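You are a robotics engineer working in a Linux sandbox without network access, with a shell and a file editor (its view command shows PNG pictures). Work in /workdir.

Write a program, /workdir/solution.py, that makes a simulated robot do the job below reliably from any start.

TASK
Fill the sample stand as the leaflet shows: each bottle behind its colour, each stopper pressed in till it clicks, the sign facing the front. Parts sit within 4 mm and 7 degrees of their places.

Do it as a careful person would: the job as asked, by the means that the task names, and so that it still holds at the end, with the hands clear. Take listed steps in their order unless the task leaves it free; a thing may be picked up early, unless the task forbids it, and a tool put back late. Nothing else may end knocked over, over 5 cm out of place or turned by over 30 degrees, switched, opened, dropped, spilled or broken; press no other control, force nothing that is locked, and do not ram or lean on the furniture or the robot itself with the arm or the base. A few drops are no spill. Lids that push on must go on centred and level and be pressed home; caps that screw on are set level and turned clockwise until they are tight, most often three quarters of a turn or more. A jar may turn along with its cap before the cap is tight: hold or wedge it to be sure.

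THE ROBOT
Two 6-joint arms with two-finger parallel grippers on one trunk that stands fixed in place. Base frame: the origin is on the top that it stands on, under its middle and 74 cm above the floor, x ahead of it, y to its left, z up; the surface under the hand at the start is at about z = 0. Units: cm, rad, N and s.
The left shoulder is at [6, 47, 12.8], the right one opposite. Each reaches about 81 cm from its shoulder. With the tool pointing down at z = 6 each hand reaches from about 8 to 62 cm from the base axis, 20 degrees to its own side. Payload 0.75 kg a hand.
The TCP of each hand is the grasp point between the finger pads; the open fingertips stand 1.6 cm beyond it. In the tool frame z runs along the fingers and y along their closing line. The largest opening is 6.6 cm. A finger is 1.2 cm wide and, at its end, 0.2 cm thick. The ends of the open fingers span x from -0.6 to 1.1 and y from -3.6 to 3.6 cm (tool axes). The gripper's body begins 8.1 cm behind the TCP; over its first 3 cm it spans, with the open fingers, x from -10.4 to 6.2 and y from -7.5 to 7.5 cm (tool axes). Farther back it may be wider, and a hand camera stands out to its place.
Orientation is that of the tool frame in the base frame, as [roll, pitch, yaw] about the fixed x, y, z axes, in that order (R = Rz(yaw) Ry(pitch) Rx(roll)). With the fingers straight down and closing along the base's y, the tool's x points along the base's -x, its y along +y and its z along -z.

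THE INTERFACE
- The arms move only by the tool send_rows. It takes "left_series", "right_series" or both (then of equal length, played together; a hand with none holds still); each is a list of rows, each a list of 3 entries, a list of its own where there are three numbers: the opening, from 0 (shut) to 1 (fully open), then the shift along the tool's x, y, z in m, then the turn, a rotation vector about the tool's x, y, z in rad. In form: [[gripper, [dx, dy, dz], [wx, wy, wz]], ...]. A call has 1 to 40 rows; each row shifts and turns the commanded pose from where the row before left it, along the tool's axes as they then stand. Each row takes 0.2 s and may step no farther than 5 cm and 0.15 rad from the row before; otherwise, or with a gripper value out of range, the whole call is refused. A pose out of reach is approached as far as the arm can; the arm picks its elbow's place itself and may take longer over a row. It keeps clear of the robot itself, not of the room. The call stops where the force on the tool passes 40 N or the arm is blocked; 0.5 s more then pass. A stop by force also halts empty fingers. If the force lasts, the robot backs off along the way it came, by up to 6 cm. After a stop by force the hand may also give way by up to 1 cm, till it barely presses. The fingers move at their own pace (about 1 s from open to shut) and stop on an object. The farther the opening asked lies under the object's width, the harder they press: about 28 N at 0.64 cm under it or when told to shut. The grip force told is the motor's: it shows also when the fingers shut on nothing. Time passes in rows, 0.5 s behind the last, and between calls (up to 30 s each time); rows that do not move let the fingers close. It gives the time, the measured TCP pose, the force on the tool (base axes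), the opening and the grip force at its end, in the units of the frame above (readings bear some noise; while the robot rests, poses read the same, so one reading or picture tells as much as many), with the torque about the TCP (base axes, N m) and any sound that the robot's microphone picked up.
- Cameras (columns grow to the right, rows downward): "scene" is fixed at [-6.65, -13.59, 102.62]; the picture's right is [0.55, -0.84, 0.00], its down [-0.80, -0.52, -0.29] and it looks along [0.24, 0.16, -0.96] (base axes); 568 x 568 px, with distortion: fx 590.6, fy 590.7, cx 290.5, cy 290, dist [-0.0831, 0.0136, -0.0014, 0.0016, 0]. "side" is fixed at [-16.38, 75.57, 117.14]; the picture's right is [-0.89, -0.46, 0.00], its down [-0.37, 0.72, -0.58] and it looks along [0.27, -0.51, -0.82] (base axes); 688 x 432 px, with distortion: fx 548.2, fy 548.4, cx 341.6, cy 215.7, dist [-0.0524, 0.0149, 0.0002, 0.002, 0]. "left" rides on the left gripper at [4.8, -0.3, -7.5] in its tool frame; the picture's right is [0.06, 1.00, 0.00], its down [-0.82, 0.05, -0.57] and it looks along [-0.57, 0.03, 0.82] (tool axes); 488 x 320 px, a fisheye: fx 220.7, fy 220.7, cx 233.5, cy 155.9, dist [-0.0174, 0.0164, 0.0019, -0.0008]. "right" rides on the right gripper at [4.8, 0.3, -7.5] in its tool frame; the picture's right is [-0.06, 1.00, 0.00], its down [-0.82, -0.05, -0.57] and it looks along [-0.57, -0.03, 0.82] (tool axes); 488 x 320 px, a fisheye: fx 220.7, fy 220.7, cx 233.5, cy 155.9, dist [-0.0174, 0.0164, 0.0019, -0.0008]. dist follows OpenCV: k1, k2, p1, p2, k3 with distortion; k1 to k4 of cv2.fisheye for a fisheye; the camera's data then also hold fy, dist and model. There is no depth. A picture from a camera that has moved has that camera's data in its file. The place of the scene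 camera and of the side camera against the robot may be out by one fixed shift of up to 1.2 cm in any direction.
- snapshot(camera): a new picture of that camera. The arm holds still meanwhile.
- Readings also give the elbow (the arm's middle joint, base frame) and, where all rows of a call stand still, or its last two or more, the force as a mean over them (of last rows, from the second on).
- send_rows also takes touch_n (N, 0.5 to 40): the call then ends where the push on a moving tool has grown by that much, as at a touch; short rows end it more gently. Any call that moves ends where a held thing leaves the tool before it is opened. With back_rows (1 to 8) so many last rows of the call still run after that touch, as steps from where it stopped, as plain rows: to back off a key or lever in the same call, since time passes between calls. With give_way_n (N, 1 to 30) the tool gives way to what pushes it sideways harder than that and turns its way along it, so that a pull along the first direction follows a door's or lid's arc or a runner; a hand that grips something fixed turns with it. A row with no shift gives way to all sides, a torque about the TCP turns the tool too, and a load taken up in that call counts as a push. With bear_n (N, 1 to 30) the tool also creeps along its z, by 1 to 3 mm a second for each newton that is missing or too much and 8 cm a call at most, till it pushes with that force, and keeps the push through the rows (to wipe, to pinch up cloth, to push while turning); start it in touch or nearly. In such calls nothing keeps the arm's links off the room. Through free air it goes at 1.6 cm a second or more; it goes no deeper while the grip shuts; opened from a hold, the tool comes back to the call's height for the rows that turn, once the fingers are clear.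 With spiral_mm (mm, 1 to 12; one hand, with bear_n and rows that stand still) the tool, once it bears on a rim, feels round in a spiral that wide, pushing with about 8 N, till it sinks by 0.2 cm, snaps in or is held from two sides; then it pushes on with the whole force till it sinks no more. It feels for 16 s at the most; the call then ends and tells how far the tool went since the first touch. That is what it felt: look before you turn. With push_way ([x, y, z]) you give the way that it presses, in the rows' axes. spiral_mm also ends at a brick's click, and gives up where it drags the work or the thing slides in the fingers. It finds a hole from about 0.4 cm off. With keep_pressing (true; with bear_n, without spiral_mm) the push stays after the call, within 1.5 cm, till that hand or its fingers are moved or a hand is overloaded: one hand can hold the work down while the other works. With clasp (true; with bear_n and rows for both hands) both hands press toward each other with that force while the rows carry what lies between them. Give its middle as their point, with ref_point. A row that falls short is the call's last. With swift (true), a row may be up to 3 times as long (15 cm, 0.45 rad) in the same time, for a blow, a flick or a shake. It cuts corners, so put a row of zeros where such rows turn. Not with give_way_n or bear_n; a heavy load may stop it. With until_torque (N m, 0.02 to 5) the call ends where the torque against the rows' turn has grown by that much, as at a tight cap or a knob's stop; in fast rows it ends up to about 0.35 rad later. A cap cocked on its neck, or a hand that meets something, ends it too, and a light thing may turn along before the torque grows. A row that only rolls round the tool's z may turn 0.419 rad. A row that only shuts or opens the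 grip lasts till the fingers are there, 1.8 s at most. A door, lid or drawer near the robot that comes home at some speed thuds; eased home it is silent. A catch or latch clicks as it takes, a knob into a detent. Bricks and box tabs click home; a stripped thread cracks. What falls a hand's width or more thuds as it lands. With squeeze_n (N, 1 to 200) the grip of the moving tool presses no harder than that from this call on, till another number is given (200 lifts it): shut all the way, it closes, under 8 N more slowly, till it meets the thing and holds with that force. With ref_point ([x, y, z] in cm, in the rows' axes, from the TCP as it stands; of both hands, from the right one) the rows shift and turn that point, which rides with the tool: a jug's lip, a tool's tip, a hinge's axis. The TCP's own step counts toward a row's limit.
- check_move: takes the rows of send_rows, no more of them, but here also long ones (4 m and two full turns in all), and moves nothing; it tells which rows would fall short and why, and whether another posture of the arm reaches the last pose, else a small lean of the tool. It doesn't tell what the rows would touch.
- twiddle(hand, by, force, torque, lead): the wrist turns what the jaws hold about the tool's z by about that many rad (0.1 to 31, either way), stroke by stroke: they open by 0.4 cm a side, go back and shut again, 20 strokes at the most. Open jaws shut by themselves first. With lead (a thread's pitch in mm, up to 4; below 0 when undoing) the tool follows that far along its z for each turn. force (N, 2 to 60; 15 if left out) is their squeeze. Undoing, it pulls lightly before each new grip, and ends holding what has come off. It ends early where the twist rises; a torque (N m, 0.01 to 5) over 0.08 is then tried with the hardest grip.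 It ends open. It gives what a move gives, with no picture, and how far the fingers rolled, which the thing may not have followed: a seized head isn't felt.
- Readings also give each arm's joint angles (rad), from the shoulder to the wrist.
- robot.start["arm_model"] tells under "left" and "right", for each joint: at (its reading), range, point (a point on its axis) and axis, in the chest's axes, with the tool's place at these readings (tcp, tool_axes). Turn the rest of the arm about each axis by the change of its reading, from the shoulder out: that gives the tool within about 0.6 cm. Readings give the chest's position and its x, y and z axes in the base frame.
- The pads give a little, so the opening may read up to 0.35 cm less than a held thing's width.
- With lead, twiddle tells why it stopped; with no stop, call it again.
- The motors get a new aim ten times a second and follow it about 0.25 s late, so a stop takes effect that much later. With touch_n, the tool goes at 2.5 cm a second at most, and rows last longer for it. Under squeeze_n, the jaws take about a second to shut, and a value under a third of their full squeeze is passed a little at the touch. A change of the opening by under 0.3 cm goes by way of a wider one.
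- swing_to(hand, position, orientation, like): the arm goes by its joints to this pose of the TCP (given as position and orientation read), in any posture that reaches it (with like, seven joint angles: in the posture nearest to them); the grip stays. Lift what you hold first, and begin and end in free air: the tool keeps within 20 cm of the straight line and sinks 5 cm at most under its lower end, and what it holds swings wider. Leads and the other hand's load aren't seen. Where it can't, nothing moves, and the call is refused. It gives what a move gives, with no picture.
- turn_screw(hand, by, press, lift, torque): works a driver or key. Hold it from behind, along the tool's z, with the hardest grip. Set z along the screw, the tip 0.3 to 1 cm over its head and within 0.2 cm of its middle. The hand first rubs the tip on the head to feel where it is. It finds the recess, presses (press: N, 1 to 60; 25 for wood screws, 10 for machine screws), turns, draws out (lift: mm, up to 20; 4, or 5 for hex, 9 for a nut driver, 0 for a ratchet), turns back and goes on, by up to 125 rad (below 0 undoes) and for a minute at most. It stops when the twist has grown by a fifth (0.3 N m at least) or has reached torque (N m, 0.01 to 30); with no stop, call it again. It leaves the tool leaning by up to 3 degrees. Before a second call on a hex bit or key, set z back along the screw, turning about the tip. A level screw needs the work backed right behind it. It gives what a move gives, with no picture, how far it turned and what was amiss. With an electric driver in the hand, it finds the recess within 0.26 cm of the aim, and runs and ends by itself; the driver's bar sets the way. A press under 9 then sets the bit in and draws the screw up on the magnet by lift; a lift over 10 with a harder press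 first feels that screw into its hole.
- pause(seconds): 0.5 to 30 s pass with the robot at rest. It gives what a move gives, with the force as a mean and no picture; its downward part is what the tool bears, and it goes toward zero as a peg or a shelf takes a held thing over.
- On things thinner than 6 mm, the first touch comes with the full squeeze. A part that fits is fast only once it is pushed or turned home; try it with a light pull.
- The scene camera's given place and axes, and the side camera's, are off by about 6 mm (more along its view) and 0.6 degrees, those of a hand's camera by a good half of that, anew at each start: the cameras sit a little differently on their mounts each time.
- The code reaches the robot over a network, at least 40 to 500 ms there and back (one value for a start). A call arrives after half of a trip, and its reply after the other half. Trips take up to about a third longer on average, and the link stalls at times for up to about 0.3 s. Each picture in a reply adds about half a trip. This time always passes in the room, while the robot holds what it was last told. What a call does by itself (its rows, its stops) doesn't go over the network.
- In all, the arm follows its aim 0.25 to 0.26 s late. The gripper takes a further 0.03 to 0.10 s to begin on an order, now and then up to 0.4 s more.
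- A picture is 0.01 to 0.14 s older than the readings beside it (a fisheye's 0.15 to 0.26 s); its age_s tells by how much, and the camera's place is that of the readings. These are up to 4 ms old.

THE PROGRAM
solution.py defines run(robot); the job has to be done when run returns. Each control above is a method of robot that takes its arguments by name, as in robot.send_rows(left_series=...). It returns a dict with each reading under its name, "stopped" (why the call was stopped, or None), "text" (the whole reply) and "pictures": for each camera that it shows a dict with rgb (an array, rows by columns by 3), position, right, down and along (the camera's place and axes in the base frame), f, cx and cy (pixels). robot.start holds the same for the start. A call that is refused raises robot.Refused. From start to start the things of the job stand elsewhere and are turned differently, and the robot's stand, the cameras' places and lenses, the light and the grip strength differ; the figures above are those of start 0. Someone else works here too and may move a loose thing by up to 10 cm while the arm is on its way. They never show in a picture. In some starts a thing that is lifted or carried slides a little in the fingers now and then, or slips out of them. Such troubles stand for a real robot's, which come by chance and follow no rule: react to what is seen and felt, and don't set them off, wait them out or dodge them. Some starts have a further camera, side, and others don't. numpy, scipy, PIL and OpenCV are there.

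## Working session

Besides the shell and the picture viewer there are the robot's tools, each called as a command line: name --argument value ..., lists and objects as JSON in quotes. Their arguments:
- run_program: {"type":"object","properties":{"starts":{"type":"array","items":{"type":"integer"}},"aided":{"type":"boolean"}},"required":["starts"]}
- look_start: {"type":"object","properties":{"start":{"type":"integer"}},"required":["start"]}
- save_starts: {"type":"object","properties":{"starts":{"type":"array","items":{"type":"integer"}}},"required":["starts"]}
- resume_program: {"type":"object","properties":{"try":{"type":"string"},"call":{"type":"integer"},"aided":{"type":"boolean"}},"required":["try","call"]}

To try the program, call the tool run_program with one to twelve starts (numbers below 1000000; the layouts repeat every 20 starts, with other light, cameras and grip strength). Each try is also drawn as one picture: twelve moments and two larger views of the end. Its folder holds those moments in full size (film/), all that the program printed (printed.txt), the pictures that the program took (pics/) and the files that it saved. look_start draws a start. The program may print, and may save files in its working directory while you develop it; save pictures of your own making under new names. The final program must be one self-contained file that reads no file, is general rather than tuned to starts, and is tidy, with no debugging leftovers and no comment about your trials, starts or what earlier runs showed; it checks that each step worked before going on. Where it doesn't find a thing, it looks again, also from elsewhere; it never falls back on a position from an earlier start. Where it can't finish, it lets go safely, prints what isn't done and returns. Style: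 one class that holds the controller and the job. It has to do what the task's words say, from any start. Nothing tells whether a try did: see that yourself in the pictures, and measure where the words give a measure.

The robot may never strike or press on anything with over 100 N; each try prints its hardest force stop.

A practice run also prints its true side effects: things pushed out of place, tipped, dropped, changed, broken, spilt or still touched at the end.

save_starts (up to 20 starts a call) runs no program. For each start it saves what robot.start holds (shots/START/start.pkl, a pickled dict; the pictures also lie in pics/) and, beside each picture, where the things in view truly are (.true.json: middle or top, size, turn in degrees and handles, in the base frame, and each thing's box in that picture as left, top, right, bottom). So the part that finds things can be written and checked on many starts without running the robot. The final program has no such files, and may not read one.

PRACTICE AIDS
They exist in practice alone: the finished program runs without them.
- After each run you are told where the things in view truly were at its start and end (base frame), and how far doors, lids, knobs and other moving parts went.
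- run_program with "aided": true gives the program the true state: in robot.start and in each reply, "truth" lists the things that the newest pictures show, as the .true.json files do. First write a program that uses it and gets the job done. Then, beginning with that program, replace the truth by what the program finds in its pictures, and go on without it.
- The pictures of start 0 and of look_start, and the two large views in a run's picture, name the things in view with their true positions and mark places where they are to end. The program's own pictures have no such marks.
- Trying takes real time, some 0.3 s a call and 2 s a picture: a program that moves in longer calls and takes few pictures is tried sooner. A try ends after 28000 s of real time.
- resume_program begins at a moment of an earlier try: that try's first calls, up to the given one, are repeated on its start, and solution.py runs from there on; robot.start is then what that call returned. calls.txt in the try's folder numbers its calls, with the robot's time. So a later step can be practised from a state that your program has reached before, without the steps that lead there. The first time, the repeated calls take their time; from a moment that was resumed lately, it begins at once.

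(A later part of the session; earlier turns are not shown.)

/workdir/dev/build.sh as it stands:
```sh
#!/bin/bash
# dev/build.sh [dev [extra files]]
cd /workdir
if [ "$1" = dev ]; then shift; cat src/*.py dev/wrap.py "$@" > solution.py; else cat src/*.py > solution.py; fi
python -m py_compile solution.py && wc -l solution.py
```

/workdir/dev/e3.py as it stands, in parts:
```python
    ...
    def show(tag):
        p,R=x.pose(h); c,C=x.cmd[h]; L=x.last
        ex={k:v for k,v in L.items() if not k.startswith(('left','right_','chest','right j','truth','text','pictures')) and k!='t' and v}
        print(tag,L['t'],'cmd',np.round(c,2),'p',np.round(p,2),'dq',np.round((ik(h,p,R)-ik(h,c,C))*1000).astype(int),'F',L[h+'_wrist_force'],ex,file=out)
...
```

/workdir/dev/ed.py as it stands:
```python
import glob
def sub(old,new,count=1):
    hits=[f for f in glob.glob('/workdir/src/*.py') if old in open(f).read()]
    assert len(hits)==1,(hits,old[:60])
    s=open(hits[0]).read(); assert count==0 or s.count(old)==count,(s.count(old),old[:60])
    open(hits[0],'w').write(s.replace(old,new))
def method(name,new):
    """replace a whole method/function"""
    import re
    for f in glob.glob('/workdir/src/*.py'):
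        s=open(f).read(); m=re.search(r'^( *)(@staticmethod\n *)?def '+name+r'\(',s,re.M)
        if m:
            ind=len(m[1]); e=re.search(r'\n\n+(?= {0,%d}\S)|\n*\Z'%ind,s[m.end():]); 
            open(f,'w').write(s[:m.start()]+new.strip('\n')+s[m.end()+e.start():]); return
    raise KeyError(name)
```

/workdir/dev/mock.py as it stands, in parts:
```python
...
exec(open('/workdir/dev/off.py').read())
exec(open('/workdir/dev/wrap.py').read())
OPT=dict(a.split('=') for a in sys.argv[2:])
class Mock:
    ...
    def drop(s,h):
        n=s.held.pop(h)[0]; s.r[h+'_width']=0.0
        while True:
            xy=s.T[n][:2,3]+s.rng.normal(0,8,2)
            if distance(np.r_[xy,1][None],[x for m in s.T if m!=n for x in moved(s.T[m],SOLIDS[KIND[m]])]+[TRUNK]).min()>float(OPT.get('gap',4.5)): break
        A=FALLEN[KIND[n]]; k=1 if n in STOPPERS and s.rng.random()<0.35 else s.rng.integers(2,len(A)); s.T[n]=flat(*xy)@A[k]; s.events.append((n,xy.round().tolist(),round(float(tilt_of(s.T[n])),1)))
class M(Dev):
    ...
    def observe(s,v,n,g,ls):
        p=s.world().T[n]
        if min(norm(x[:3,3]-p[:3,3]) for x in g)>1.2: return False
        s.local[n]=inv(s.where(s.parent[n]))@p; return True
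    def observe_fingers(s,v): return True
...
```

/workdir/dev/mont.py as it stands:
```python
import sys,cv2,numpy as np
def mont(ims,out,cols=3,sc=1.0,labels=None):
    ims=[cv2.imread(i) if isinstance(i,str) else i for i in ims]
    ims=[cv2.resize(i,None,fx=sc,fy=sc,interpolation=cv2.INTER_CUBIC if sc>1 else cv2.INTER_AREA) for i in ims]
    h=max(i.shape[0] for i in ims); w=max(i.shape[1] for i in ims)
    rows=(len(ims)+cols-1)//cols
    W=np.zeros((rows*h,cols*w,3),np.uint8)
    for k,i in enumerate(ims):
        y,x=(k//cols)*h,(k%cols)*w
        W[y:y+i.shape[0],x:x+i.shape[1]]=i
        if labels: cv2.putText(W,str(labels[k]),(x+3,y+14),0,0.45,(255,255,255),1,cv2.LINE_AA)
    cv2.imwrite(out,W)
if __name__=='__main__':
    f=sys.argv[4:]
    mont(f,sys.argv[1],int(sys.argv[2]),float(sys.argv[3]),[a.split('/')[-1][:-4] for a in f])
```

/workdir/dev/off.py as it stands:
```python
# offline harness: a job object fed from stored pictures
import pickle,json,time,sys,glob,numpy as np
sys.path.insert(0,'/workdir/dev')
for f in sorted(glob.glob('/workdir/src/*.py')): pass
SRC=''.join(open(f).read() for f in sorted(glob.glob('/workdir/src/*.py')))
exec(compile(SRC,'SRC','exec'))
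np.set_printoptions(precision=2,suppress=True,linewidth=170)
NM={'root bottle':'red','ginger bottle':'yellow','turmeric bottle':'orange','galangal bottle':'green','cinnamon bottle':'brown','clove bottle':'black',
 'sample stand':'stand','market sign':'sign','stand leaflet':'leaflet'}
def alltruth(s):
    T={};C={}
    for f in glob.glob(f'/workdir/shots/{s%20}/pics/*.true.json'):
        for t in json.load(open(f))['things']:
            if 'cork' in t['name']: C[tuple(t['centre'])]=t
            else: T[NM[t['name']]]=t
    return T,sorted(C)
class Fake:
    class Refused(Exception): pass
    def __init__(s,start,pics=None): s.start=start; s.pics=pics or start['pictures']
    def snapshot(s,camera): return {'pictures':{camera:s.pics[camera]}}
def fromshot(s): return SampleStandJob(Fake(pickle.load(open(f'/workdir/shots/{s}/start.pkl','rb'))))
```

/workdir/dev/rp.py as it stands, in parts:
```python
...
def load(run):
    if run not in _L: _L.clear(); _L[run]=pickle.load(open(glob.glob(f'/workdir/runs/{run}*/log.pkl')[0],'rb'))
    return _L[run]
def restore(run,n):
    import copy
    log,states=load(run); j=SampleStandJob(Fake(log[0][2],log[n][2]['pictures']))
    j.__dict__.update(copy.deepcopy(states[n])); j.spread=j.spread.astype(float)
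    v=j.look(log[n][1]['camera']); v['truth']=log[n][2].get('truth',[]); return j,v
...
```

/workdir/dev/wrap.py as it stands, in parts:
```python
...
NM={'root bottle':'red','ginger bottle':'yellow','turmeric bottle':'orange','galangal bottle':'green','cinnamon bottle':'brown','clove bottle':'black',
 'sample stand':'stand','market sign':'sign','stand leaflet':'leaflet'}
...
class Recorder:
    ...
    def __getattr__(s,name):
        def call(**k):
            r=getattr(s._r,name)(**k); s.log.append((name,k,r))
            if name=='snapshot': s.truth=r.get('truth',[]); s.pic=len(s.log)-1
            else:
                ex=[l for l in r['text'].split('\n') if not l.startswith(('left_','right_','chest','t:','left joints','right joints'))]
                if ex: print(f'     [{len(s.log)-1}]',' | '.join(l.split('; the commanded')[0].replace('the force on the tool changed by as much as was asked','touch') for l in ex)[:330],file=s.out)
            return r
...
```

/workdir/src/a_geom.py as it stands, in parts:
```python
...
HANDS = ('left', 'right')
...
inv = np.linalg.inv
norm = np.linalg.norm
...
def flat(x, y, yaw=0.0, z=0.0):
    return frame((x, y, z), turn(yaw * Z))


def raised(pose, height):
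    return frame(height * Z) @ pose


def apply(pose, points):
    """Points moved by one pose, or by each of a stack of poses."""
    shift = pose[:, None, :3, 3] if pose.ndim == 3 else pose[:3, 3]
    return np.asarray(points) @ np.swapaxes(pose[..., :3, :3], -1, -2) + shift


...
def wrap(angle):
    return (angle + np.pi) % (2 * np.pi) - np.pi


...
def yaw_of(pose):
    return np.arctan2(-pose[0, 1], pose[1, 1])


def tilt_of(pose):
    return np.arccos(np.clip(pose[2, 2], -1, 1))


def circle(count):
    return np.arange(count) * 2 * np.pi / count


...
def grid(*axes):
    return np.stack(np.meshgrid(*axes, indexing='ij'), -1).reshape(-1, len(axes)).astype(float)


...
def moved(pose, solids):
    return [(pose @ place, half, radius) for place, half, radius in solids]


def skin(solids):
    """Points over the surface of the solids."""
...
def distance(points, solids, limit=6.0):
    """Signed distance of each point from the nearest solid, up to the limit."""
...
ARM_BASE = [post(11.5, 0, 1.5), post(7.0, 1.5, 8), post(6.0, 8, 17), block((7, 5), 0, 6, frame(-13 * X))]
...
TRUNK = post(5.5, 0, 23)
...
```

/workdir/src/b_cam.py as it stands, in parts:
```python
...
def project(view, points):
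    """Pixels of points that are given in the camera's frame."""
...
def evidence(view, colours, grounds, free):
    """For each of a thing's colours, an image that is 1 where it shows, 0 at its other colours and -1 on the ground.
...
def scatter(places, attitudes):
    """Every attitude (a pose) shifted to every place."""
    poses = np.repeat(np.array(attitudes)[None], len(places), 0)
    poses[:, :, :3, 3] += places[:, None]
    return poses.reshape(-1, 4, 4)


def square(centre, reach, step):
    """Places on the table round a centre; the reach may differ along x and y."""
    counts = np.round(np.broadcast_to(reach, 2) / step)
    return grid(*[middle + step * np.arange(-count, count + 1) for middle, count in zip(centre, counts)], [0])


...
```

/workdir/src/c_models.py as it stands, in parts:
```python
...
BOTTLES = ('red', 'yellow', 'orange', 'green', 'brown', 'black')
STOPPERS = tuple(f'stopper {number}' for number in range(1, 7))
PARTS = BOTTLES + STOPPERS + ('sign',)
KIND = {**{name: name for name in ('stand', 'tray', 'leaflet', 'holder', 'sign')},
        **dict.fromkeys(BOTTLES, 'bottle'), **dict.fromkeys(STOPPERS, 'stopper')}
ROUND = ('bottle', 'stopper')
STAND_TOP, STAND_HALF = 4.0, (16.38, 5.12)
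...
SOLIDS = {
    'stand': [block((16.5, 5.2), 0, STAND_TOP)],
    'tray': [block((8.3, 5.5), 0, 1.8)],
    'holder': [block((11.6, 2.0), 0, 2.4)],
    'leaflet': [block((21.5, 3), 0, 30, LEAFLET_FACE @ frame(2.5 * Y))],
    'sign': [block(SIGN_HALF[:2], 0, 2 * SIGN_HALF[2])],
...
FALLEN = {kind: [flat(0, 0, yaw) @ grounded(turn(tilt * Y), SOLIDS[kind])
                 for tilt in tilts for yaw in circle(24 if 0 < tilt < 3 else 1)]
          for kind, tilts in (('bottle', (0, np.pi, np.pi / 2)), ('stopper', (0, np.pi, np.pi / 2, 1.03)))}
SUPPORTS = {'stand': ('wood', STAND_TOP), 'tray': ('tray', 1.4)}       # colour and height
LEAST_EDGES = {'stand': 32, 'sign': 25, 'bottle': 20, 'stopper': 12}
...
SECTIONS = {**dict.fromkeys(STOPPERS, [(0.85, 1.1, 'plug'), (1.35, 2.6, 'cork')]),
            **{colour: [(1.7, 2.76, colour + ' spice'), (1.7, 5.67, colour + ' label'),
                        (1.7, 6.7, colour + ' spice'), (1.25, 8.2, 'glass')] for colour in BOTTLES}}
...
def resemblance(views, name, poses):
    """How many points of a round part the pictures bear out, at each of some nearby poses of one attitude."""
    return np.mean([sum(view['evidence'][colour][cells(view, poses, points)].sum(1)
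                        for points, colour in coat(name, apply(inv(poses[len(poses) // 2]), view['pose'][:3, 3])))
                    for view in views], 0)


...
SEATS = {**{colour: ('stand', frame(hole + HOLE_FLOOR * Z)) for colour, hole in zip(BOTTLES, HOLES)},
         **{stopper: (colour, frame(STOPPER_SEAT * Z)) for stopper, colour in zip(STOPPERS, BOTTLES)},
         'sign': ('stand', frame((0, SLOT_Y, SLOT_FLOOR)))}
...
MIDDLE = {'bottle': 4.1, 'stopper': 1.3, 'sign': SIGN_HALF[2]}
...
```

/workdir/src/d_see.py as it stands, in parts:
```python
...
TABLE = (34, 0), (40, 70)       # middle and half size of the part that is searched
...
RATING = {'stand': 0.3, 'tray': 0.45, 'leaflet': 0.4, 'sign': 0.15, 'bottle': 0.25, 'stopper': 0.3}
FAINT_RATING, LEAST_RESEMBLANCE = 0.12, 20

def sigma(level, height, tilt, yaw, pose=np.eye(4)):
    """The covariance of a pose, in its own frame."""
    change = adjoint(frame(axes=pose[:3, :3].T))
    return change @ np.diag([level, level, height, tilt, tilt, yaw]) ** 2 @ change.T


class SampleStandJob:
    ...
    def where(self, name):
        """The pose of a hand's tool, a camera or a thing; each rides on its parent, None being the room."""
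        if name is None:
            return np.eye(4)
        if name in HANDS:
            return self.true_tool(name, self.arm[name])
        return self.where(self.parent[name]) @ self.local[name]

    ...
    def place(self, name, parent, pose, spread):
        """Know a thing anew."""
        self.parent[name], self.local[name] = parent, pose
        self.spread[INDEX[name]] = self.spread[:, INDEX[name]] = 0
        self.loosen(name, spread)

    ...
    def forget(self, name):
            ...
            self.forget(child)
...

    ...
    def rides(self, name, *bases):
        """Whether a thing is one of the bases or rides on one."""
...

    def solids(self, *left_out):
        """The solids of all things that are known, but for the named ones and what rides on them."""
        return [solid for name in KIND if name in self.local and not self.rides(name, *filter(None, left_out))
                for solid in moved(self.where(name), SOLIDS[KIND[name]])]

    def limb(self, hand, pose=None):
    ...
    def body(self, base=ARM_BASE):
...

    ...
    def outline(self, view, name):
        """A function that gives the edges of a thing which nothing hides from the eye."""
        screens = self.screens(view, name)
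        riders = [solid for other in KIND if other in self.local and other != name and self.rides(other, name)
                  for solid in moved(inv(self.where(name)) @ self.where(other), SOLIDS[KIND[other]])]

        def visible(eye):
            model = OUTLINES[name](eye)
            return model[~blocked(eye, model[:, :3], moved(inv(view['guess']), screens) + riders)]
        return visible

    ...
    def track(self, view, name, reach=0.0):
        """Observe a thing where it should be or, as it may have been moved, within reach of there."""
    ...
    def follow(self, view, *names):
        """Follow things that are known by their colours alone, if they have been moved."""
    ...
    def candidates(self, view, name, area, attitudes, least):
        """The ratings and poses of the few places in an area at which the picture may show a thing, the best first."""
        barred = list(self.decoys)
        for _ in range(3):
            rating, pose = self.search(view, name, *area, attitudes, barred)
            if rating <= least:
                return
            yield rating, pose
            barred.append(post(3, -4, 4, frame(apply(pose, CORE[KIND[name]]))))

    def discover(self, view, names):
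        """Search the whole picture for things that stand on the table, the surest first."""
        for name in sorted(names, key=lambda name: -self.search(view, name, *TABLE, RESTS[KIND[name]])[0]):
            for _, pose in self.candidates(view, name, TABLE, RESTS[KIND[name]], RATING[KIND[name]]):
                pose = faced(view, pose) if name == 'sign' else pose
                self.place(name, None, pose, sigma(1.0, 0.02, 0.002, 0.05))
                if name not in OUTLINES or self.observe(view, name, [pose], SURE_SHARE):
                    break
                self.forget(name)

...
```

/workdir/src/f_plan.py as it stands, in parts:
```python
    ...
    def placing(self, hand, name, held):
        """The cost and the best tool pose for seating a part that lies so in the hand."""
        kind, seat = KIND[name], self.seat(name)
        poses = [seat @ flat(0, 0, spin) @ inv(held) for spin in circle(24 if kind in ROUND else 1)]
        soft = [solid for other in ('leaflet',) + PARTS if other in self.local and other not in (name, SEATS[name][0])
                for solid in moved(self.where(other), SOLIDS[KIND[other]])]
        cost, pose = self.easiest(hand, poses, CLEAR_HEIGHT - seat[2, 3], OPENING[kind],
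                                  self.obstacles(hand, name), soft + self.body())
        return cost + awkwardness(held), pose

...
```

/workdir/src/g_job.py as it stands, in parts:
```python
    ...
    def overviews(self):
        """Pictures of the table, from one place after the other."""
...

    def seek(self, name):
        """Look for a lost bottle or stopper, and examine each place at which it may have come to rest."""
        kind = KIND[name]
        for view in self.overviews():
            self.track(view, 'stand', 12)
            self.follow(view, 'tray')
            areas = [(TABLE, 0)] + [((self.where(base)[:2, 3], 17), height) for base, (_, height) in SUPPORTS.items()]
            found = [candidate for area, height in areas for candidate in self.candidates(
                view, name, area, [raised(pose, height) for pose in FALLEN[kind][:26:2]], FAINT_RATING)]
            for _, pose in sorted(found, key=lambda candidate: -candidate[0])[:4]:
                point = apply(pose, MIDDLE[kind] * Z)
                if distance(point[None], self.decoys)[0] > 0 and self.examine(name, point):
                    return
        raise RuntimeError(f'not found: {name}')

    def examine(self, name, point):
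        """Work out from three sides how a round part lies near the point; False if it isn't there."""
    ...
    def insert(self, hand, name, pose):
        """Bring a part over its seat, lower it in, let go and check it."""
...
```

```bash
cd /workdir; python - <<'E'
s=open('dev/mock.py').read()
s=s.replace("        s.local[n]=inv(s.where(s.parent[n]))@p; return True","""        if KIND[n] in ROUND: p=p@flat(0,0,yaw_of(inv(p)@s.where(n)))
        s.local[n]=inv(s.where(s.parent[n]))@p; return True""")
s=s.replace("+[TRUNK]).min()","+[TRUNK]+[x for k in HANDS for x in moved(flat(*s.sh[k][:2]),ARM_BASE)]).min()")
open('dev/mock.py','w').write(s)
s=open('dev/wrap.py').read()
s=s.replace("if not l.startswith((","if l and not l.startswith((")
open('dev/wrap.py','w').write(s)
E
cat > dev/q26.py <<'E'
# seek candidates on stored scene pictures with fallen parts
exec(open('/workdir/dev/rp.py').read().split("if __name__")[0])
seen=set()
for d in sorted(sum([glob.glob(f'/workdir/runs/{r}*') for r in sys.argv[1].split(',')],[])):
    run=d.split('/')[-1]
    if not glob.glob(d+'/log.pkl'): continue
    log,states=load(run)
    for n in sorted(states):
        cam=log[n][1].get('camera')
        if cam not in ('scene','side'): continue
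        for t in log[n][2].get('truth',[]):
            cork='cork' in t['name']; z=t['centre'][2]
            if not(cork and not(abs(z-2)<.1 and t['tilt']<5 or abs(z-9.8)<.3 and t['tilt']<5) or 'bottle' in t['name'] and t['tilt']>8): continue
            key=(run,cam,t['name'],tuple(np.round(t['centre'])))
            if key in seen or z>12: continue
            seen.add(key); j,v=restore(run,n); j.decoys=[]; t0=time.time()
            if cork:
                names=[s for s in STOPPERS if s not in j.local]
                if not names: continue
                name=names[0]
            else: name=NM[t['name']]
            if 'tray' not in j.local: j.discover(v,['tray'])
            if 'tray' not in j.local: print('no tray'); continue
            j.forget(name); kind=KIND[name]
            areas = [(TABLE, 0)] + [((j.where(base)[:2, 3], 17), height) for base, (_, height) in SUPPORTS.items()]
            found = [c for area, height in areas for c in j.candidates(v, name, area, [raised(pose, height) for pose in FALLEN[kind][:26:2]], FAINT_RATING)]
            found=sorted(found,key=lambda c:-c[0])
            print(run[-7:],n,cam,name,t['centre'],t['tilt'],' '.join(f'{r:.2f}@{norm(apply(p,MIDDLE[kind]*Z)[:2]-t["centre"][:2]):.0f}' for r,p in found),f'{time.time()-t0:.0f}s',flush=True)
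E
(timeout 560 python dev/mock.py 2,5,8 drop=0.02 seed=1 > /tmp/m2.txt 2>&1 &  OMP_NUM_THREADS=1 timeout 560 python dev/q26.py 020,027_start1106 > /tmp/m1.txt 2>&1; wait); cat /tmp/m1.txt /tmp/m2.txt
```

```text
start67 40 scene red [38.0, 34.7, 1.7] 90 0.73@1 0.73@1 0.71@2 4s
start67 106 scene orange [27.8, 36.0, 1.7] 90 0.62@1 0.49@1 0.38@21 0.34@21 0.24@16 0.20@17 4s
start67 201 side orange [27.8, 36.0, 1.7] 90 0.67@1 0.58@1 0.46@5 0.42@23 0.39@1 0.37@23 6s
start67 273 scene stopper 4 [13.4, -5.7, 1.3] 180 0.71@23 0.70@23 0.68@40 0.59@42 0.59@37 0.58@12 0.57@20 0.57@13 0.44@2 7s
start67 280 side stopper 4 [13.4, -5.7, 1.3] 180 0.80@23 0.80@23 0.77@19 0.77@17 0.72@34 0.69@2 0.68@30 0.68@34 0.66@37 9s
start67 424 scene stopper 5 [36.9, 0.4, 1.3] 59 0.76@1 0.75@1 0.74@1 0.71@23 0.70@23 0.68@33 0.60@17 0.59@34 0.56@16 7s
start67 424 scene stopper 5 [16.1, -0.7, 1.3] 180 0.76@20 0.75@20 0.74@19 0.71@25 0.70@25 0.68@35 0.60@13 0.59@36 0.56@7 7s
start67 677 scene stopper 6 [25.2, -11.5, 2.7] 64 0.72@11 0.71@11 0.68@24 0.68@44 0.57@7 0.57@42 0.57@47 0.56@2 0.47@1 6s
start67 677 scene stopper 6 [13.3, 8.2, 1.3] 91 0.72@34 0.71@34 0.68@2 0.68@28 0.57@30 0.57@24 0.57@29 0.56@21 0.47@22 7s
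start67 684 side stopper 6 [25.2, -11.5, 2.7] 64 0.78@11 0.78@11 0.77@6 0.75@40 0.71@16 0.70@16 0.69@35 0.66@14 0.58@21 11s
start67 684 side stopper 6 [13.3, 8.2, 1.3] 91 0.78@34 0.78@34 0.77@29 0.75@20 0.71@8 0.70@9 0.69@17 0.66@10 0.58@7 12s
start67 684 side stopper 6 [16.1, -0.7, 1.3] 180 0.78@25 0.78@25 0.77@20 0.75@28 0.71@2 0.70@3 0.69@25 0.66@2 0.58@10 11s
start72 63 scene yellow [25.0, 39.7, 1.7] 90 0.75@1 0.61@1 0.29@38 0.27@38 0.15@33 0.14@37 5s
start72 158 scene green [24.2, 24.5, 1.7] 90 0.75@1 0.74@1 0.71@1 0.49@0 0.14@44 0.12@44 4s
start72 295 scene stopper 3 [32.5, -4.6, 1.3] 180 0.74@9 0.71@27 0.70@16 0.70@16 0.66@14 0.65@25 0.64@2 0.63@16 0.61@6 6s
start73 61 scene yellow [32.4, 20.8, 1.7] 90 0.71@1 0.54@1 0.31@17 0.26@18 0.16@39 0.13@62 7s
start73 68 side yellow [32.4, 20.8, 1.7] 90 0.44@2 0.38@2 0.28@16 0.23@16 0.15@36 0.15@18 9s
start73 279 scene stopper 3 [36.5, -11.0, 1.3] 180 0.78@20 0.73@35 0.71@26 0.71@23 0.67@23 0.64@28 0.64@28 0.62@2 0.55@16 10s
start74 65 scene yellow [29.2, 46.1, 1.7] 90 0.73@2 0.61@2 0.27@28 0.26@28 0.16@51 0.15@51 0.15@51 4s
start74 188 scene yellow [36.4, 17.5, 5.5] 180 0.25@4 0.17@4 0.16@22 0.15@22 0.15@22 3s
start74 188 scene black [46.1, -7.0, 1.7] 90 0.73@2 0.70@1 0.68@1 0.66@1 0.63@1 0.59@54 0.56@67 6s
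start74 257 scene stopper 2 [22.1, -2.8, 1.3] 180 0.57@20 0.57@32 0.56@22 0.55@28 0.52@20 0.50@15 0.42@34 0.34@0 0.31@27 8s
start75 91 scene orange [38.5, 20.2, 5.7] 90 0.63@0 0.53@0 0.44@2 0.40@8 0.25@3 0.17@8 5s
start75 92 side orange [38.5, 20.2, 5.7] 90 0.59@6 0.58@0 0.53@1 0.29@13 0.24@8 0.18@9 6s
start76 92 scene orange [33.4, 15.6, 5.7] 90 0.64@0 0.56@1 0.52@2 0.38@17 0.37@1 0.21@15 0.17@30 7s
start76 119 scene green [15.1, 38.6, 1.7] 90 0.64@1 0.59@1 0.15@64 0.14@64 0.13@6 0.12@61 7s
start76 123 side orange [33.4, 15.6, 5.7] 90 0.45@6 0.42@17 0.42@19 0.40@2 0.39@6 0.32@3 10s
start76 123 side green [15.1, 38.6, 1.7] 90 0.20@3 0.15@42 0.13@37 10s
start76 294 scene black [18.0, 4.8, 1.7] 90 0.83@1 0.79@2 0.70@2 0.57@45 0.57@50 0.57@44 0.54@44 0.42@46 0.14@3 8s
start78 233 scene orange [28.3, 32.0, 1.7] 90 0.67@1 0.60@1 0.24@26 0.24@26 0.19@31 0.16@38 5s
start78 257 scene orange [27.1, 30.5, 1.7] 90 0.65@1 0.49@1 0.25@24 0.24@25 0.20@30 0.16@36 5s
start78 257 scene green [13.6, 61.7, 1.7] 90 0.66@1 0.63@1 0.15@49 0.15@50 0.14@82 0.14@70 0.14@94 0.13@83 0.13@45 5s
start78 335 scene stopper 2 [-1.1, -35.2, 1.4] 91 0.82@3 0.72@32 0.62@28 0.59@69 0.57@34 0.57@59 0.54@45 0.54@47 0.52@70 8s
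art1106 63 scene yellow [25.1, 48.0, 1.7] 90 0.47@1 0.41@0 0.17@54 0.17@37 0.16@34 0.14@40 5s
2 not done: stopper 1
   troubles 18 t 1760 cpu 166 {'yellow': np.float64(-0.32)} [('yellow', [28.0, 30.0], 1.6), ('stopper 1', [29.0, 13.0], 3.1), ('stopper 5', [46.0, -10.0], 1.0)]
5 not done: stopper 5
   troubles 18 t 1394 cpu 126 {} [('red', [29.0, 18.0], 1.6), ('green', [34.0, 34.0], 1.6), ('stopper 5', [40.0, -8.0], 3.1)]
```

```bash
cd /workdir; python - <<'E'
exec(open('dev/ed.py').read())
method('covered','''
def covered(view, solids):
    """A mask of the pixels in which the solids show."""
    mask = np.zeros_like(view['free'])
    for solid in solids:
        points = apply(inv(view['pose']), skin([solid]))
        if points[:, 2].max() > 1:
            cv2.fillConvexPoly(mask, cv2.convexHull(np.int32(project(view, points[points[:, 2] > 1]) + 0.5)), 1)
    return cv2.dilate(mask, np.ones((5, 5))) > 0
''')
sub('''    def solids(self, *left_out):
        """The solids of all things that are known, but for the named ones and what rides on them."""
        return [solid for name in KIND if name in self.local and not self.rides(name, *filter(None, left_out))
                for solid in moved(self.where(name), SOLIDS[KIND[name]])]
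''','''    def solids_of(self, names):
        return [solid for name in names if name in self.local for solid in moved(self.where(name), SOLIDS[KIND[name]])]

    def solids(self, *left_out):
        """The solids of all things that are known, but for the named ones and what rides on them."""
        return self.solids_of(name for name in KIND
                              if name in self.local and not self.rides(name, *filter(None, left_out)))
''')
sub('''        riders = [solid for other in KIND if other in self.local and other != name and self.rides(other, name)
                  for solid in moved(inv(self.where(name)) @ self.where(other), SOLIDS[KIND[other]])]
''','''        riders = self.solids_of(other for other in self.local if other != name and self.rides(other, name))
        riders = moved(inv(self.where(name)), riders)
''')
sub('''        soft = [solid for other in ('leaflet',) + PARTS if other in self.local and other not in (name, SEATS[name][0])
                for solid in moved(self.where(other), SOLIDS[KIND[other]])]
''','''        soft = self.solids_of(other for other in ('leaflet',) + PARTS if other not in (name, SEATS[name][0]))
''')
method('resting','''
    def suspects(self, view, name):
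        """The few points at which a picture most seems to show a lost round part, apart from all that is known."""
        kind, found = KIND[name], []
        for base, (_, height) in {None: ('table', 0), **SUPPORTS}.items():
            known = self.solids_of(other for other in KIND if other != base)
            rest = dict(view, free=view['free'] * ~covered(view, known))
            attitudes = [raised(pose, height) for pose in FALLEN[kind][:2] + FALLEN[kind][2:26:2]]
            area = (self.where(base)[:2, 3], 17) if base else TABLE
            found += [(rating, apply(pose, MIDDLE[kind] * Z), base)
                      for rating, pose in self.candidates(rest, name, area, attitudes, FAINT_RATING)]
        return found

    def resting(self, views, name, centre):
        """The resemblance and the pose at which the pictures best show a round part that has fallen near the centre."""
        middle, places = MIDDLE[KIND[name]] * Z, square(centre, 4.5, 0.45)
        others = self.solids_of(other for other in KIND if other not in SUPPORTS) + self.body()
        for base, (_, height) in SUPPORTS.items():
            places[distance(places + Z, self.solids_of([base])) < 0.3, 2] = height
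        for view in views:
            grounds = {colour: covered(view, self.solids_of([base])) for base, (colour, _) in SUPPORTS.items()}
            view['evidence'] = evidence(view, list({colour for *_, colour in SECTIONS[name]}), {'table': 1, **grounds},
                                        (view['free'] > 0) & ~covered(view, others))
        fits = []
        for attitude in FALLEN[KIND[name]]:
            poses = scatter(places, [attitude])
            for step in (0.3, 0.15, 0):
                scores = resemblance(views, name, poses) * (distance(apply(poses, [middle])[:, 0], others) > 0.6)
                pose = poses[scores.argmax()]
                heights = (-1, 0, 1) if pose[2, 3] > attitude[2, 3] + 0.1 else (0,)
                poses = scatter(step * grid((-1, 0, 1), (-1, 0, 1), heights), [pose])
            fits.append((scores.max(), pose))
        return max(fits, key=lambda fit: fit[0])
''')
s=open('dev/q26.py').read()
a=s.index("            areas = ");b=s.index("            found=sorted")
s=s[:a]+"""            j.track(v,'stand',12); j.follow(v,'tray'); found=j.suspects(v,name)
"""+s[b:]
s=s.replace("""f'{r:.2f}@{norm(apply(p,MIDDLE[kind]*Z)[:2]-t["centre"][:2]):.0f}' for r,p in found""","""f'{str(b)[0]}{r*100:.0f}@{norm(p[:2]-t["centre"][:2]):.0f}' for r,p,b in found""")
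s=s.replace("            if key in seen or z>12: continue","            if key in seen or z>12 or len(sys.argv)>2 and (sys.argv[2]=='cork')!=cork: continue")
s=s.replace("            print(run[-7:]","""            im=np.clip(v['image']*1.15,0,255).astype(np.uint8)[...,::-1].copy(); im[covered(v,j.solids())]//=2
            for r,p,b in found:
                q=tuple(np.int32(project(v,apply(inv(v['pose']),p)))); cv2.circle(im,q,9,{None:(0,0,255),'stand':(255,0,0),'tray':(0,255,255)}[b],1)
            cv2.imwrite(f'/tmp/s_{run[-2:]}_{n}.png',im)
            print(run[-7:]""")
open('dev/q26.py','w').write(s)
E
(OMP_NUM_THREADS=1 timeout 560 python dev/q26.py 020 cork > /tmp/m2.txt 2>&1 &  OMP_NUM_THREADS=1 timeout 560 python dev/q26.py 020,027_start1106 bottle > /tmp/m1.txt 2>&1; wait); cat /tmp/m1.txt /tmp/m2.txt
```

```text
start67 40 scene red [38.0, 34.7, 1.7] 90 N75@1 N74@1 s72@2 t31@47 t28@59 t24@58 N20@31 4s
start67 106 scene orange [27.8, 36.0, 1.7] 90 N62@1 N50@1 s39@21 s36@21 s28@8 3s
start67 201 side orange [27.8, 36.0, 1.7] 90 N64@1 s56@5 N52@1 s39@23 s35@23 N31@2 3s
start72 63 scene yellow [25.0, 39.7, 1.7] 90 N75@1 N58@1 s33@38 s26@38 s21@39 3s
start72 158 scene green [24.2, 24.5, 1.7] 90 N76@1 s74@1 N72@1 s49@0 t33@44 t27@47 t26@50 N16@6 3s
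start73 61 scene yellow [32.4, 20.8, 1.7] 90 N67@1 N54@1 s32@17 s22@9 s19@18 N13@62 4s
start73 68 side yellow [32.4, 20.8, 1.7] 90 N34@2 s27@17 s22@17 s21@11 5s
start74 65 scene yellow [29.2, 46.1, 1.7] 90 N73@2 N60@2 s27@28 s27@28 s19@26 t13@74 4s
start74 188 scene yellow [36.4, 17.5, 5.5] 180 s26@4 s25@11 s24@7 t13@46 2s
start74 188 scene black [46.1, -7.0, 1.7] 90 N70@2 t70@1 t68@1 s65@1 s64@1 N56@67 N55@61 s38@21 t16@28 4s
start75 91 scene orange [38.5, 20.2, 5.7] 90 s66@0 s53@0 s42@8 N15@46 N15@30 4s
start75 92 side orange [38.5, 20.2, 5.7] 90 s58@0 s55@1 s31@12 N14@8 N13@5 4s
start76 92 scene orange [33.4, 15.6, 5.7] 90 s56@1 s51@2 N40@0 s38@17 3s
start76 119 scene green [15.1, 38.6, 1.7] 90 N64@1 N59@1 t32@76 t31@66 t30@70 N14@6 s14@28 s13@28 5s
start76 123 side orange [33.4, 15.6, 5.7] 90 s42@19 s32@1 s31@6 3s
start76 123 side green [15.1, 38.6, 1.7] 90 N20@2 t15@74 s13@37 4s
start76 294 scene black [18.0, 4.8, 1.7] 90 N82@1 s79@2 N57@45 N57@50 t56@44 t52@44 s49@2 t42@46 5s
start78 233 scene orange [28.3, 32.0, 1.7] 90 N67@1 N60@1 s29@31 s29@31 s26@26 4s
start78 257 scene orange [27.1, 30.5, 1.7] 90 N65@1 N49@1 s30@29 s29@30 s26@24 3s
start78 257 scene green [13.6, 61.7, 1.7] 90 N66@1 N63@1 t30@83 t26@88 t26@88 N25@36 s19@44 s15@50 s14@70 3s
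art1106 63 scene yellow [25.1, 48.0, 1.7] 90 N47@1 N40@0 s23@55 s20@54 s18@35 3s
start67 273 scene stopper 4 [13.4, -5.7, 1.3] 180 t70@23 s57@13 s56@18 s52@32 t44@1 N44@2 N32@51 t28@21 N28@38 5s
start67 280 side stopper 4 [13.4, -5.7, 1.3] 180 t80@23 s72@34 t69@2 N69@2 s59@12 s52@31 N32@37 t32@34 N32@27 6s
start67 424 scene stopper 5 [36.9, 0.4, 1.3] 59 N76@2 t76@1 s74@1 t70@23 s56@16 s55@17 t32@4 N28@29 N26@29 5s
start67 424 scene stopper 5 [16.1, -0.7, 1.3] 180 N76@20 t76@20 s74@20 t70@25 s56@7 s55@12 t32@18 N28@39 N26@36 6s
start67 677 scene stopper 6 [25.2, -11.5, 2.7] 64 t71@11 t56@2 s56@16 s55@21 s50@36 t32@13 N28@14 N28@26 N27@22 5s
start67 677 scene stopper 6 [13.3, 8.2, 1.3] 91 t71@34 t56@21 s56@9 s55@8 s50@17 t32@23 N28@23 N28@48 N27@45 5s
start67 684 side stopper 6 [25.2, -11.5, 2.7] 64 t78@11 s72@40 s59@20 s53@16 t51@1 N32@25 N32@16 N26@20 t25@23 6s
start67 684 side stopper 6 [13.3, 8.2, 1.3] 91 t78@34 s72@19 s59@5 s53@8 t51@22 N32@48 N32@39 N26@43 t25@46 6s
start67 684 side stopper 6 [16.1, -0.7, 1.3] 180 t78@25 s72@28 s59@8 s53@4 t51@13 N32@39 N32@30 N26@34 t25@37 5s
start72 295 scene stopper 3 [32.5, -4.6, 1.3] 180 s67@14 N64@2 s64@1 s57@20 N29@38 N28@32 t23@13 t21@30 t21@15 5s
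start73 279 scene stopper 3 [36.5, -11.0, 1.3] 180 s67@23 s63@0 s63@29 N62@2 N29@34 t25@31 N25@31 t21@25 t19@39 6s
start74 257 scene stopper 2 [22.1, -2.8, 1.3] 180 s55@25 s53@22 s53@34 N35@29 N35@40 N33@2 t28@1 t25@15 t21@12 5s
start78 335 scene stopper 2 [-1.1, -35.2, 1.4] 91 N82@3 s57@59 s55@42 s53@55 N32@37 N32@44 t21@30 t21@26 t19@35 6s
```

```bash
cd /workdir; python - <<'E'
import sys; sys.path.insert(0,'dev')
import cv2,numpy as np
from mont import mont
ims=[cv2.resize(cv2.imread(f'/tmp/s_{k}.png')[100:468,120:500],None,fx=2,fy=2,interpolation=cv2.INTER_CUBIC) for k in ('67_273','67_677','73_279','74_257')]
mont(ims,'v/a.png',2,1.0,['a','b','c','d'])
E
```

```text
(no output)
```

View /workdir/v/a.png

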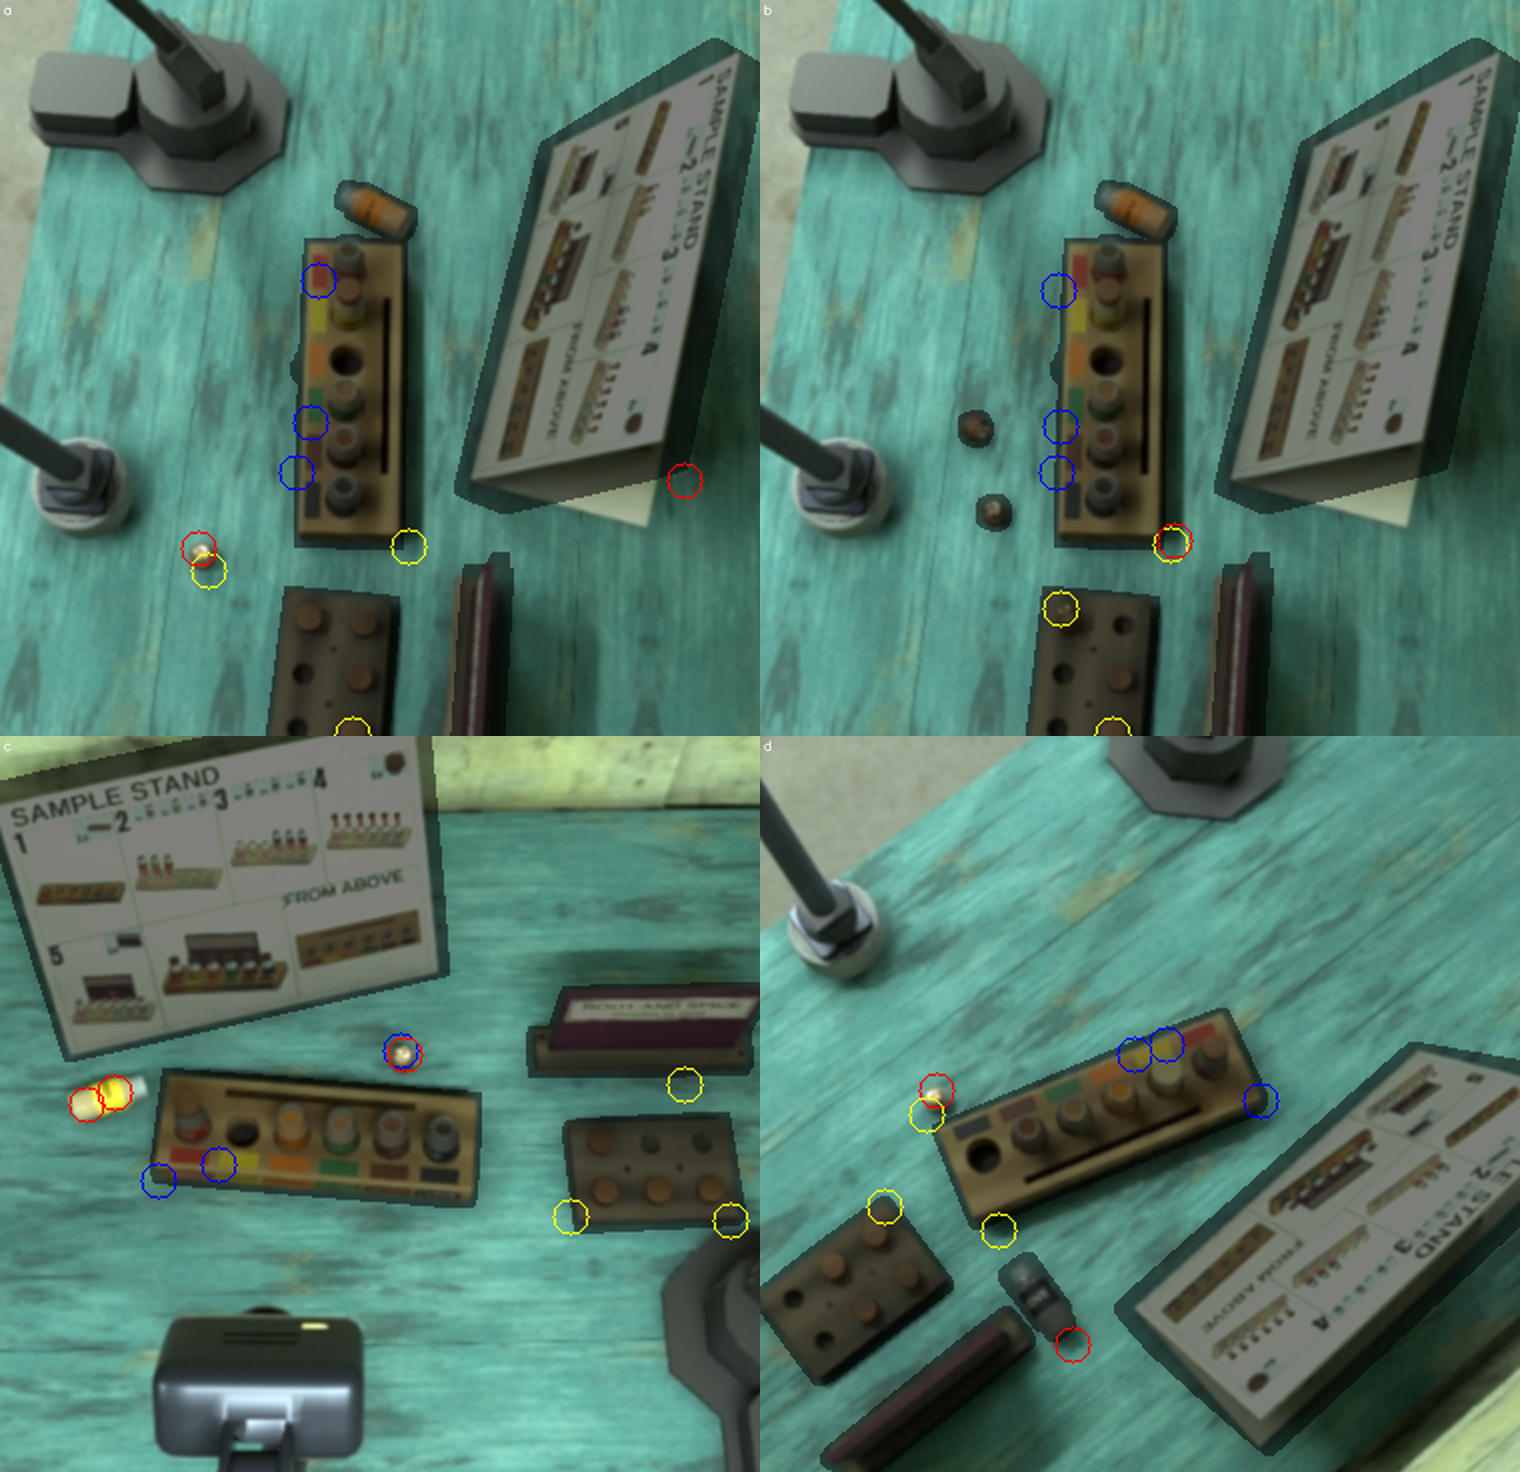

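```bash
cd /workdir; python - <<'E'
exec(open('dev/ed.py').read())
sub("""            found += [(rating, apply(pose, MIDDLE[kind] * Z), base)
                      for rating, pose in self.candidates(rest, name, area, attitudes, FAINT_RATING)]
        return found
""","""            found += [apply(pose, MIDDLE[kind] * Z)
                      for pose in self.candidates(rest, name, area, attitudes, FAINT_RATING)]
        return found
""")
sub("The few points at which a picture most seems to show a lost round part, apart from all that is known.","Points at which a picture seems to show a lost round part: on the table, the tray or the stand.")
sub("""The ratings and poses of the few places in an area at which the picture may show a thing, the best first.""","""The few poses in an area at which the picture may show a thing, the best first.""")
sub("            yield rating, pose\n","            yield pose\n")
sub("for _, pose in self.candidates(view, name, TABLE","for pose in self.candidates(view, name, TABLE")
sub("SUPPORTS = {'stand': ('wood', STAND_TOP), 'tray': ('tray', 1.4)}","SUPPORTS = {'tray': ('tray', 1.4), 'stand': ('wood', STAND_TOP)}")
sub("FAINT_RATING, LEAST_RESEMBLANCE = 0.12, 20","FAINT_RATING, LEAST_RESEMBLANCE = 0.2, 20")
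method('seek','''
    def seek(self, name):
        """Look for a lost bottle or stopper, and examine each place at which it may have come to rest."""
        for view in self.overviews():
            self.track(view, 'stand', 12)
            self.follow(view, 'tray')
            for point in self.suspects(view, name):
                if distance(point[None], self.decoys)[0] > 0 and self.examine(name, point):
                    return
        raise RuntimeError(f'not found: {name}')
''')
E
cat > dev/q27.py <<'E'
# resting on stored hand views
exec(open('/workdir/dev/rp.py').read().split("if __name__")[0])
D=pickle.load(open('/tmp/loose.pkl','rb'))
for k,V in D.items():
    if (sys.argv[1]=='cork')==(k[1] in BOTTLES): continue
    run,name=k[:2]; t=V[0]['t']; views=[]; t0=time.time()
    for x in V[:3]: j,v=restore(run,x['n']); views.append(v)
    if 'tray' not in j.local: continue
    c=np.array(t['centre'])
    for m in list(PARTS):
        if m in j.local and (m==name and m in BOTTLES or KIND[m]==KIND[name] and norm(j.middle(m)-c)<3): j.forget(m)
    s,p=j.resting(views,name,c+(1,1,0)); mid=apply(p,MIDDLE[KIND[name]]*Z)
    j.place(name,None,p,sigma(0.2, 0.2 if c[2] > 2.2 else 0.05, 0.02, 0.08, p)); ok=[j.track(v,name) for v in views[-1:]]
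    print(run[-2:],name,len(views),c,t['tilt'],'got',int(np.degrees(tilt_of(p))),f'{s:.0f}','err',mid-c,ok,j.middle(name)-c,int(np.degrees(tilt_of(j.where(name)))),end=' ')
    # false score: part masked out
    other=next(m for m in (STOPPERS if name in STOPPERS else BOTTLES)[::-1] if m!=name); j.forget(other)
    s2,p2=j.resting(views,other,c+(1,1,0)); print(f'false {s2:.0f}',f'{time.time()-t0:.0f}s',flush=True)
E
(OMP_NUM_THREADS=1 timeout 560 python dev/q27.py cork > /tmp/m2.txt 2>&1 &  OMP_NUM_THREADS=1 timeout 560 python dev/q27.py bottle > /tmp/m1.txt 2>&1; wait); cat /tmp/m1.txt /tmp/m2.txt
```

```text
66 yellow 2 [18.1 50.7  1.7] 90 got 90 57 err [-0.5   0.15  0.  ] [False] [-0.5   0.15  0.  ] 90 false 0 2s
67 red 1 [38.  34.7  1.7] 90 got 90 61 err [-1.1  0.8  0. ] [True] [-1.34  0.79 -0.03] 90 false -0 1s
67 orange 3 [27.8 36.   1.7] 90 got 90 83 err [-1.02  0.95  0.  ] [True] [-1.16  0.68 -0.02] 90 false 15 3s
72 yellow 3 [25.  39.7  1.7] 90 got 90 66 err [0.14 0.79 0.  ] [True] [0.16 0.74 0.02] 89 false -0 3s
72 green 1 [24.2 24.5  1.7] 90 got 90 58 err [0.15 0.78 0.  ] [True] [0.37 0.72 0.03] 89 false -0 1s
73 yellow 3 [32.4 20.8  1.7] 90 got 90 79 err [ 1.11 -0.74  0.  ] [True] [ 1.13 -0.63  0.04] 89 false -0 3s
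74 yellow 1 [29.2 46.1  1.7] 90 got 90 80 err [-1.59  0.46  0.  ] [True] [-1.75  0.41 -0.03] 90 false -0 1s
74 black 3 [46.1 -7.   1.7] 90 got 90 8 err [0.6  0.85 0.  ] [False] [0.6  0.85 0.  ] 90 false 1 2s
75 orange 3 [38.5 20.2  5.7] 90 got 90 50 err [ 1.75 -1.45 -4.  ] [True] [ 1.68 -1.49 -3.96] 89 false 5 3s
76 orange 3 [33.4 15.6  5.7] 90 got 90 48 err [-1.29  0.04 -0.15] [True] [-1.27  0.05 -0.12] 90 false -0 3s
76 black 2 [18.   4.8  1.7] 90 got 90 34 err [-1.3  -0.05  0.  ] [True] [-1.2  -0.31  0.06] 89 false -0 2s
78 orange 2 [28.3 32.   1.7] 90 got 90 82 err [0.18 0.65 0.  ] [True] [ 0.37  0.89 -0.01] 90 false 7 2s
78 orange 1 [27.1 30.5  1.7] 90 got 90 93 err [0.27 0.83 0.  ] [True] [ 0.02  0.62 -0.01] 90 false -0 1s
06 yellow 2 [25.1 48.   1.7] 90 got 90 62 err [-0.61  0.64  0.  ] [True] [-0.5   0.59  0.03] 89 false -0 2s
66 stopper 1 1 [14.9  2.7  1.3] 0 got 59 113 err [ 0.23 -0.42  0.14] [True] [ 0.24 -0.37  0.14] 59 false -0 2s
67 stopper 1 1 [15.5 -0.8  1.3] 0 got 90 122 err [-1.22 -0.1   0.05] [True] [-1.23 -0.13  0.06] 89 false -0 2s
67 stopper 1 1 [13.4 -5.7  1.3] 180 got 180 94 err [-1.25  0.55  0.  ] [True] [-1.19  0.59 -0.  ] 179 false -0 2s
67 stopper 1 3 [16.1 -0.7  1.3] 180 got 180 45 err [-0.95  1.    0.  ] [True] [-0.92  0.95  0.  ] 179 false 4 5s
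67 stopper 1 3 [36.9  0.4  1.3] 59 got 59 107 err [-1.21  0.77  0.14] [True] [-1.16  0.76  0.14] 59 false -0 5s
67 stopper 1 1 [13.3  8.2  1.3] 91 got 90 99 err [-1.04  0.9   0.05] [True] [-1.09  0.91  0.05] 90 false -0 2s
67 stopper 1 2 [ 25.2 -11.5   2.7] 64 got 90 44 err [-1.22  2.25 -0.4 ] [True] [-1.13  2.3  -0.42] 89 false -0 4s
72 stopper 1 3 [32.5 -4.6  1.3] 180 got 180 87 err [0.25 1.15 0.  ] [True] [0.25 1.13 0.  ] 179 false -0 4s
73 stopper 1 3 [ 36.5 -11.    1.3] 180 got 180 88 err [ 1.  -0.5  0. ] [True] [ 1.01 -0.52  0.  ] 179 false -0 5s
74 stopper 1 1 [16.5 -0.6  1.3] 0 got 90 127 err [-1.78  0.02  0.05] [True] [-1.78  0.03  0.06] 89 false -0 2s
74 stopper 1 1 [22.1 -2.8  1.3] 180 got 180 126 err [-1.55  0.7   0.  ] [True] [-1.56  0.7  -0.  ] 179 false 30 2s
75 stopper 1 2 [15.3 -2.9  1.3] 0 got 59 112 err [-0.33 -0.57  0.14] [True] [-0.31 -0.59  0.14] 58 false -0 3s
75 stopper 1 1 [15.5 -3.1  1.3] 0 got 0 125 err [-0.2   0.25  0.  ] [True] [-0.21  0.22 -0.  ] 0 false -0 2s
78 stopper 1 3 [ -1.1 -35.2   1.4] 91 got 90 94 err [ 0.    1.09 -0.05] [True] [-0.02  1.1  -0.05] 89 false -0 5s
78 stopper 1 1 [14.7 -0.8  1.3] 0 got 90 119 err [-0.15  0.04  0.05] [True] [-0.2   0.01  0.06] 89 false -0 2s
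06 stopper 1 1 [15.1  2.5  1.3] 0 got 0 119 err [-0.2  0.4  0. ] [True] [-0.2   0.42  0.  ] 0 false -0 2s
```

```bash
cd /workdir; (timeout 570 python dev/mock.py 2,5,8 drop=0.02 seed=1 > /tmp/m2.txt 2>&1 &  timeout 570 python dev/mock.py 4,6,9 drop=0.02 seed=2 gap=1.8 > /tmp/m1.txt 2>&1; wait); cat /tmp/m1.txt /tmp/m2.txt; dev/build.sh
```

```text
4 not done: red, stopper 1
   troubles 6 t 2215 cpu 283 {} [('red', [39.0, 12.0], 1.6), ('orange', [33.0, 16.0], 1.6), ('stopper 5', [34.0, -21.0], 1.0)]
6 the stand is filled
   troubles 6 t 975 cpu 105 {'yellow': np.float64(-0.36)} [('yellow', [20.0, 33.0], 1.6), ('stopper 3', [53.0, -28.0], 3.1), ('stopper 3', [9.0, 1.0], 1.6)]
2 the stand is filled
   troubles 6 t 1066 cpu 163 {'yellow': np.float64(-0.32), 'stopper 1': np.float64(-0.3)} [('yellow', [28.0, 30.0], 1.6), ('stopper 1', [29.0, 13.0], 3.1), ('stopper 5', [44.0, -17.0], 1.0)]
5 the stand is filled
   troubles 6 t 811 cpu 105 {'stopper 5': np.float64(-0.27)} [('red', [29.0, 18.0], 1.6), ('green', [34.0, 34.0], 1.6), ('stopper 5', [40.0, -8.0], 3.1)]
1864 solution.py
```

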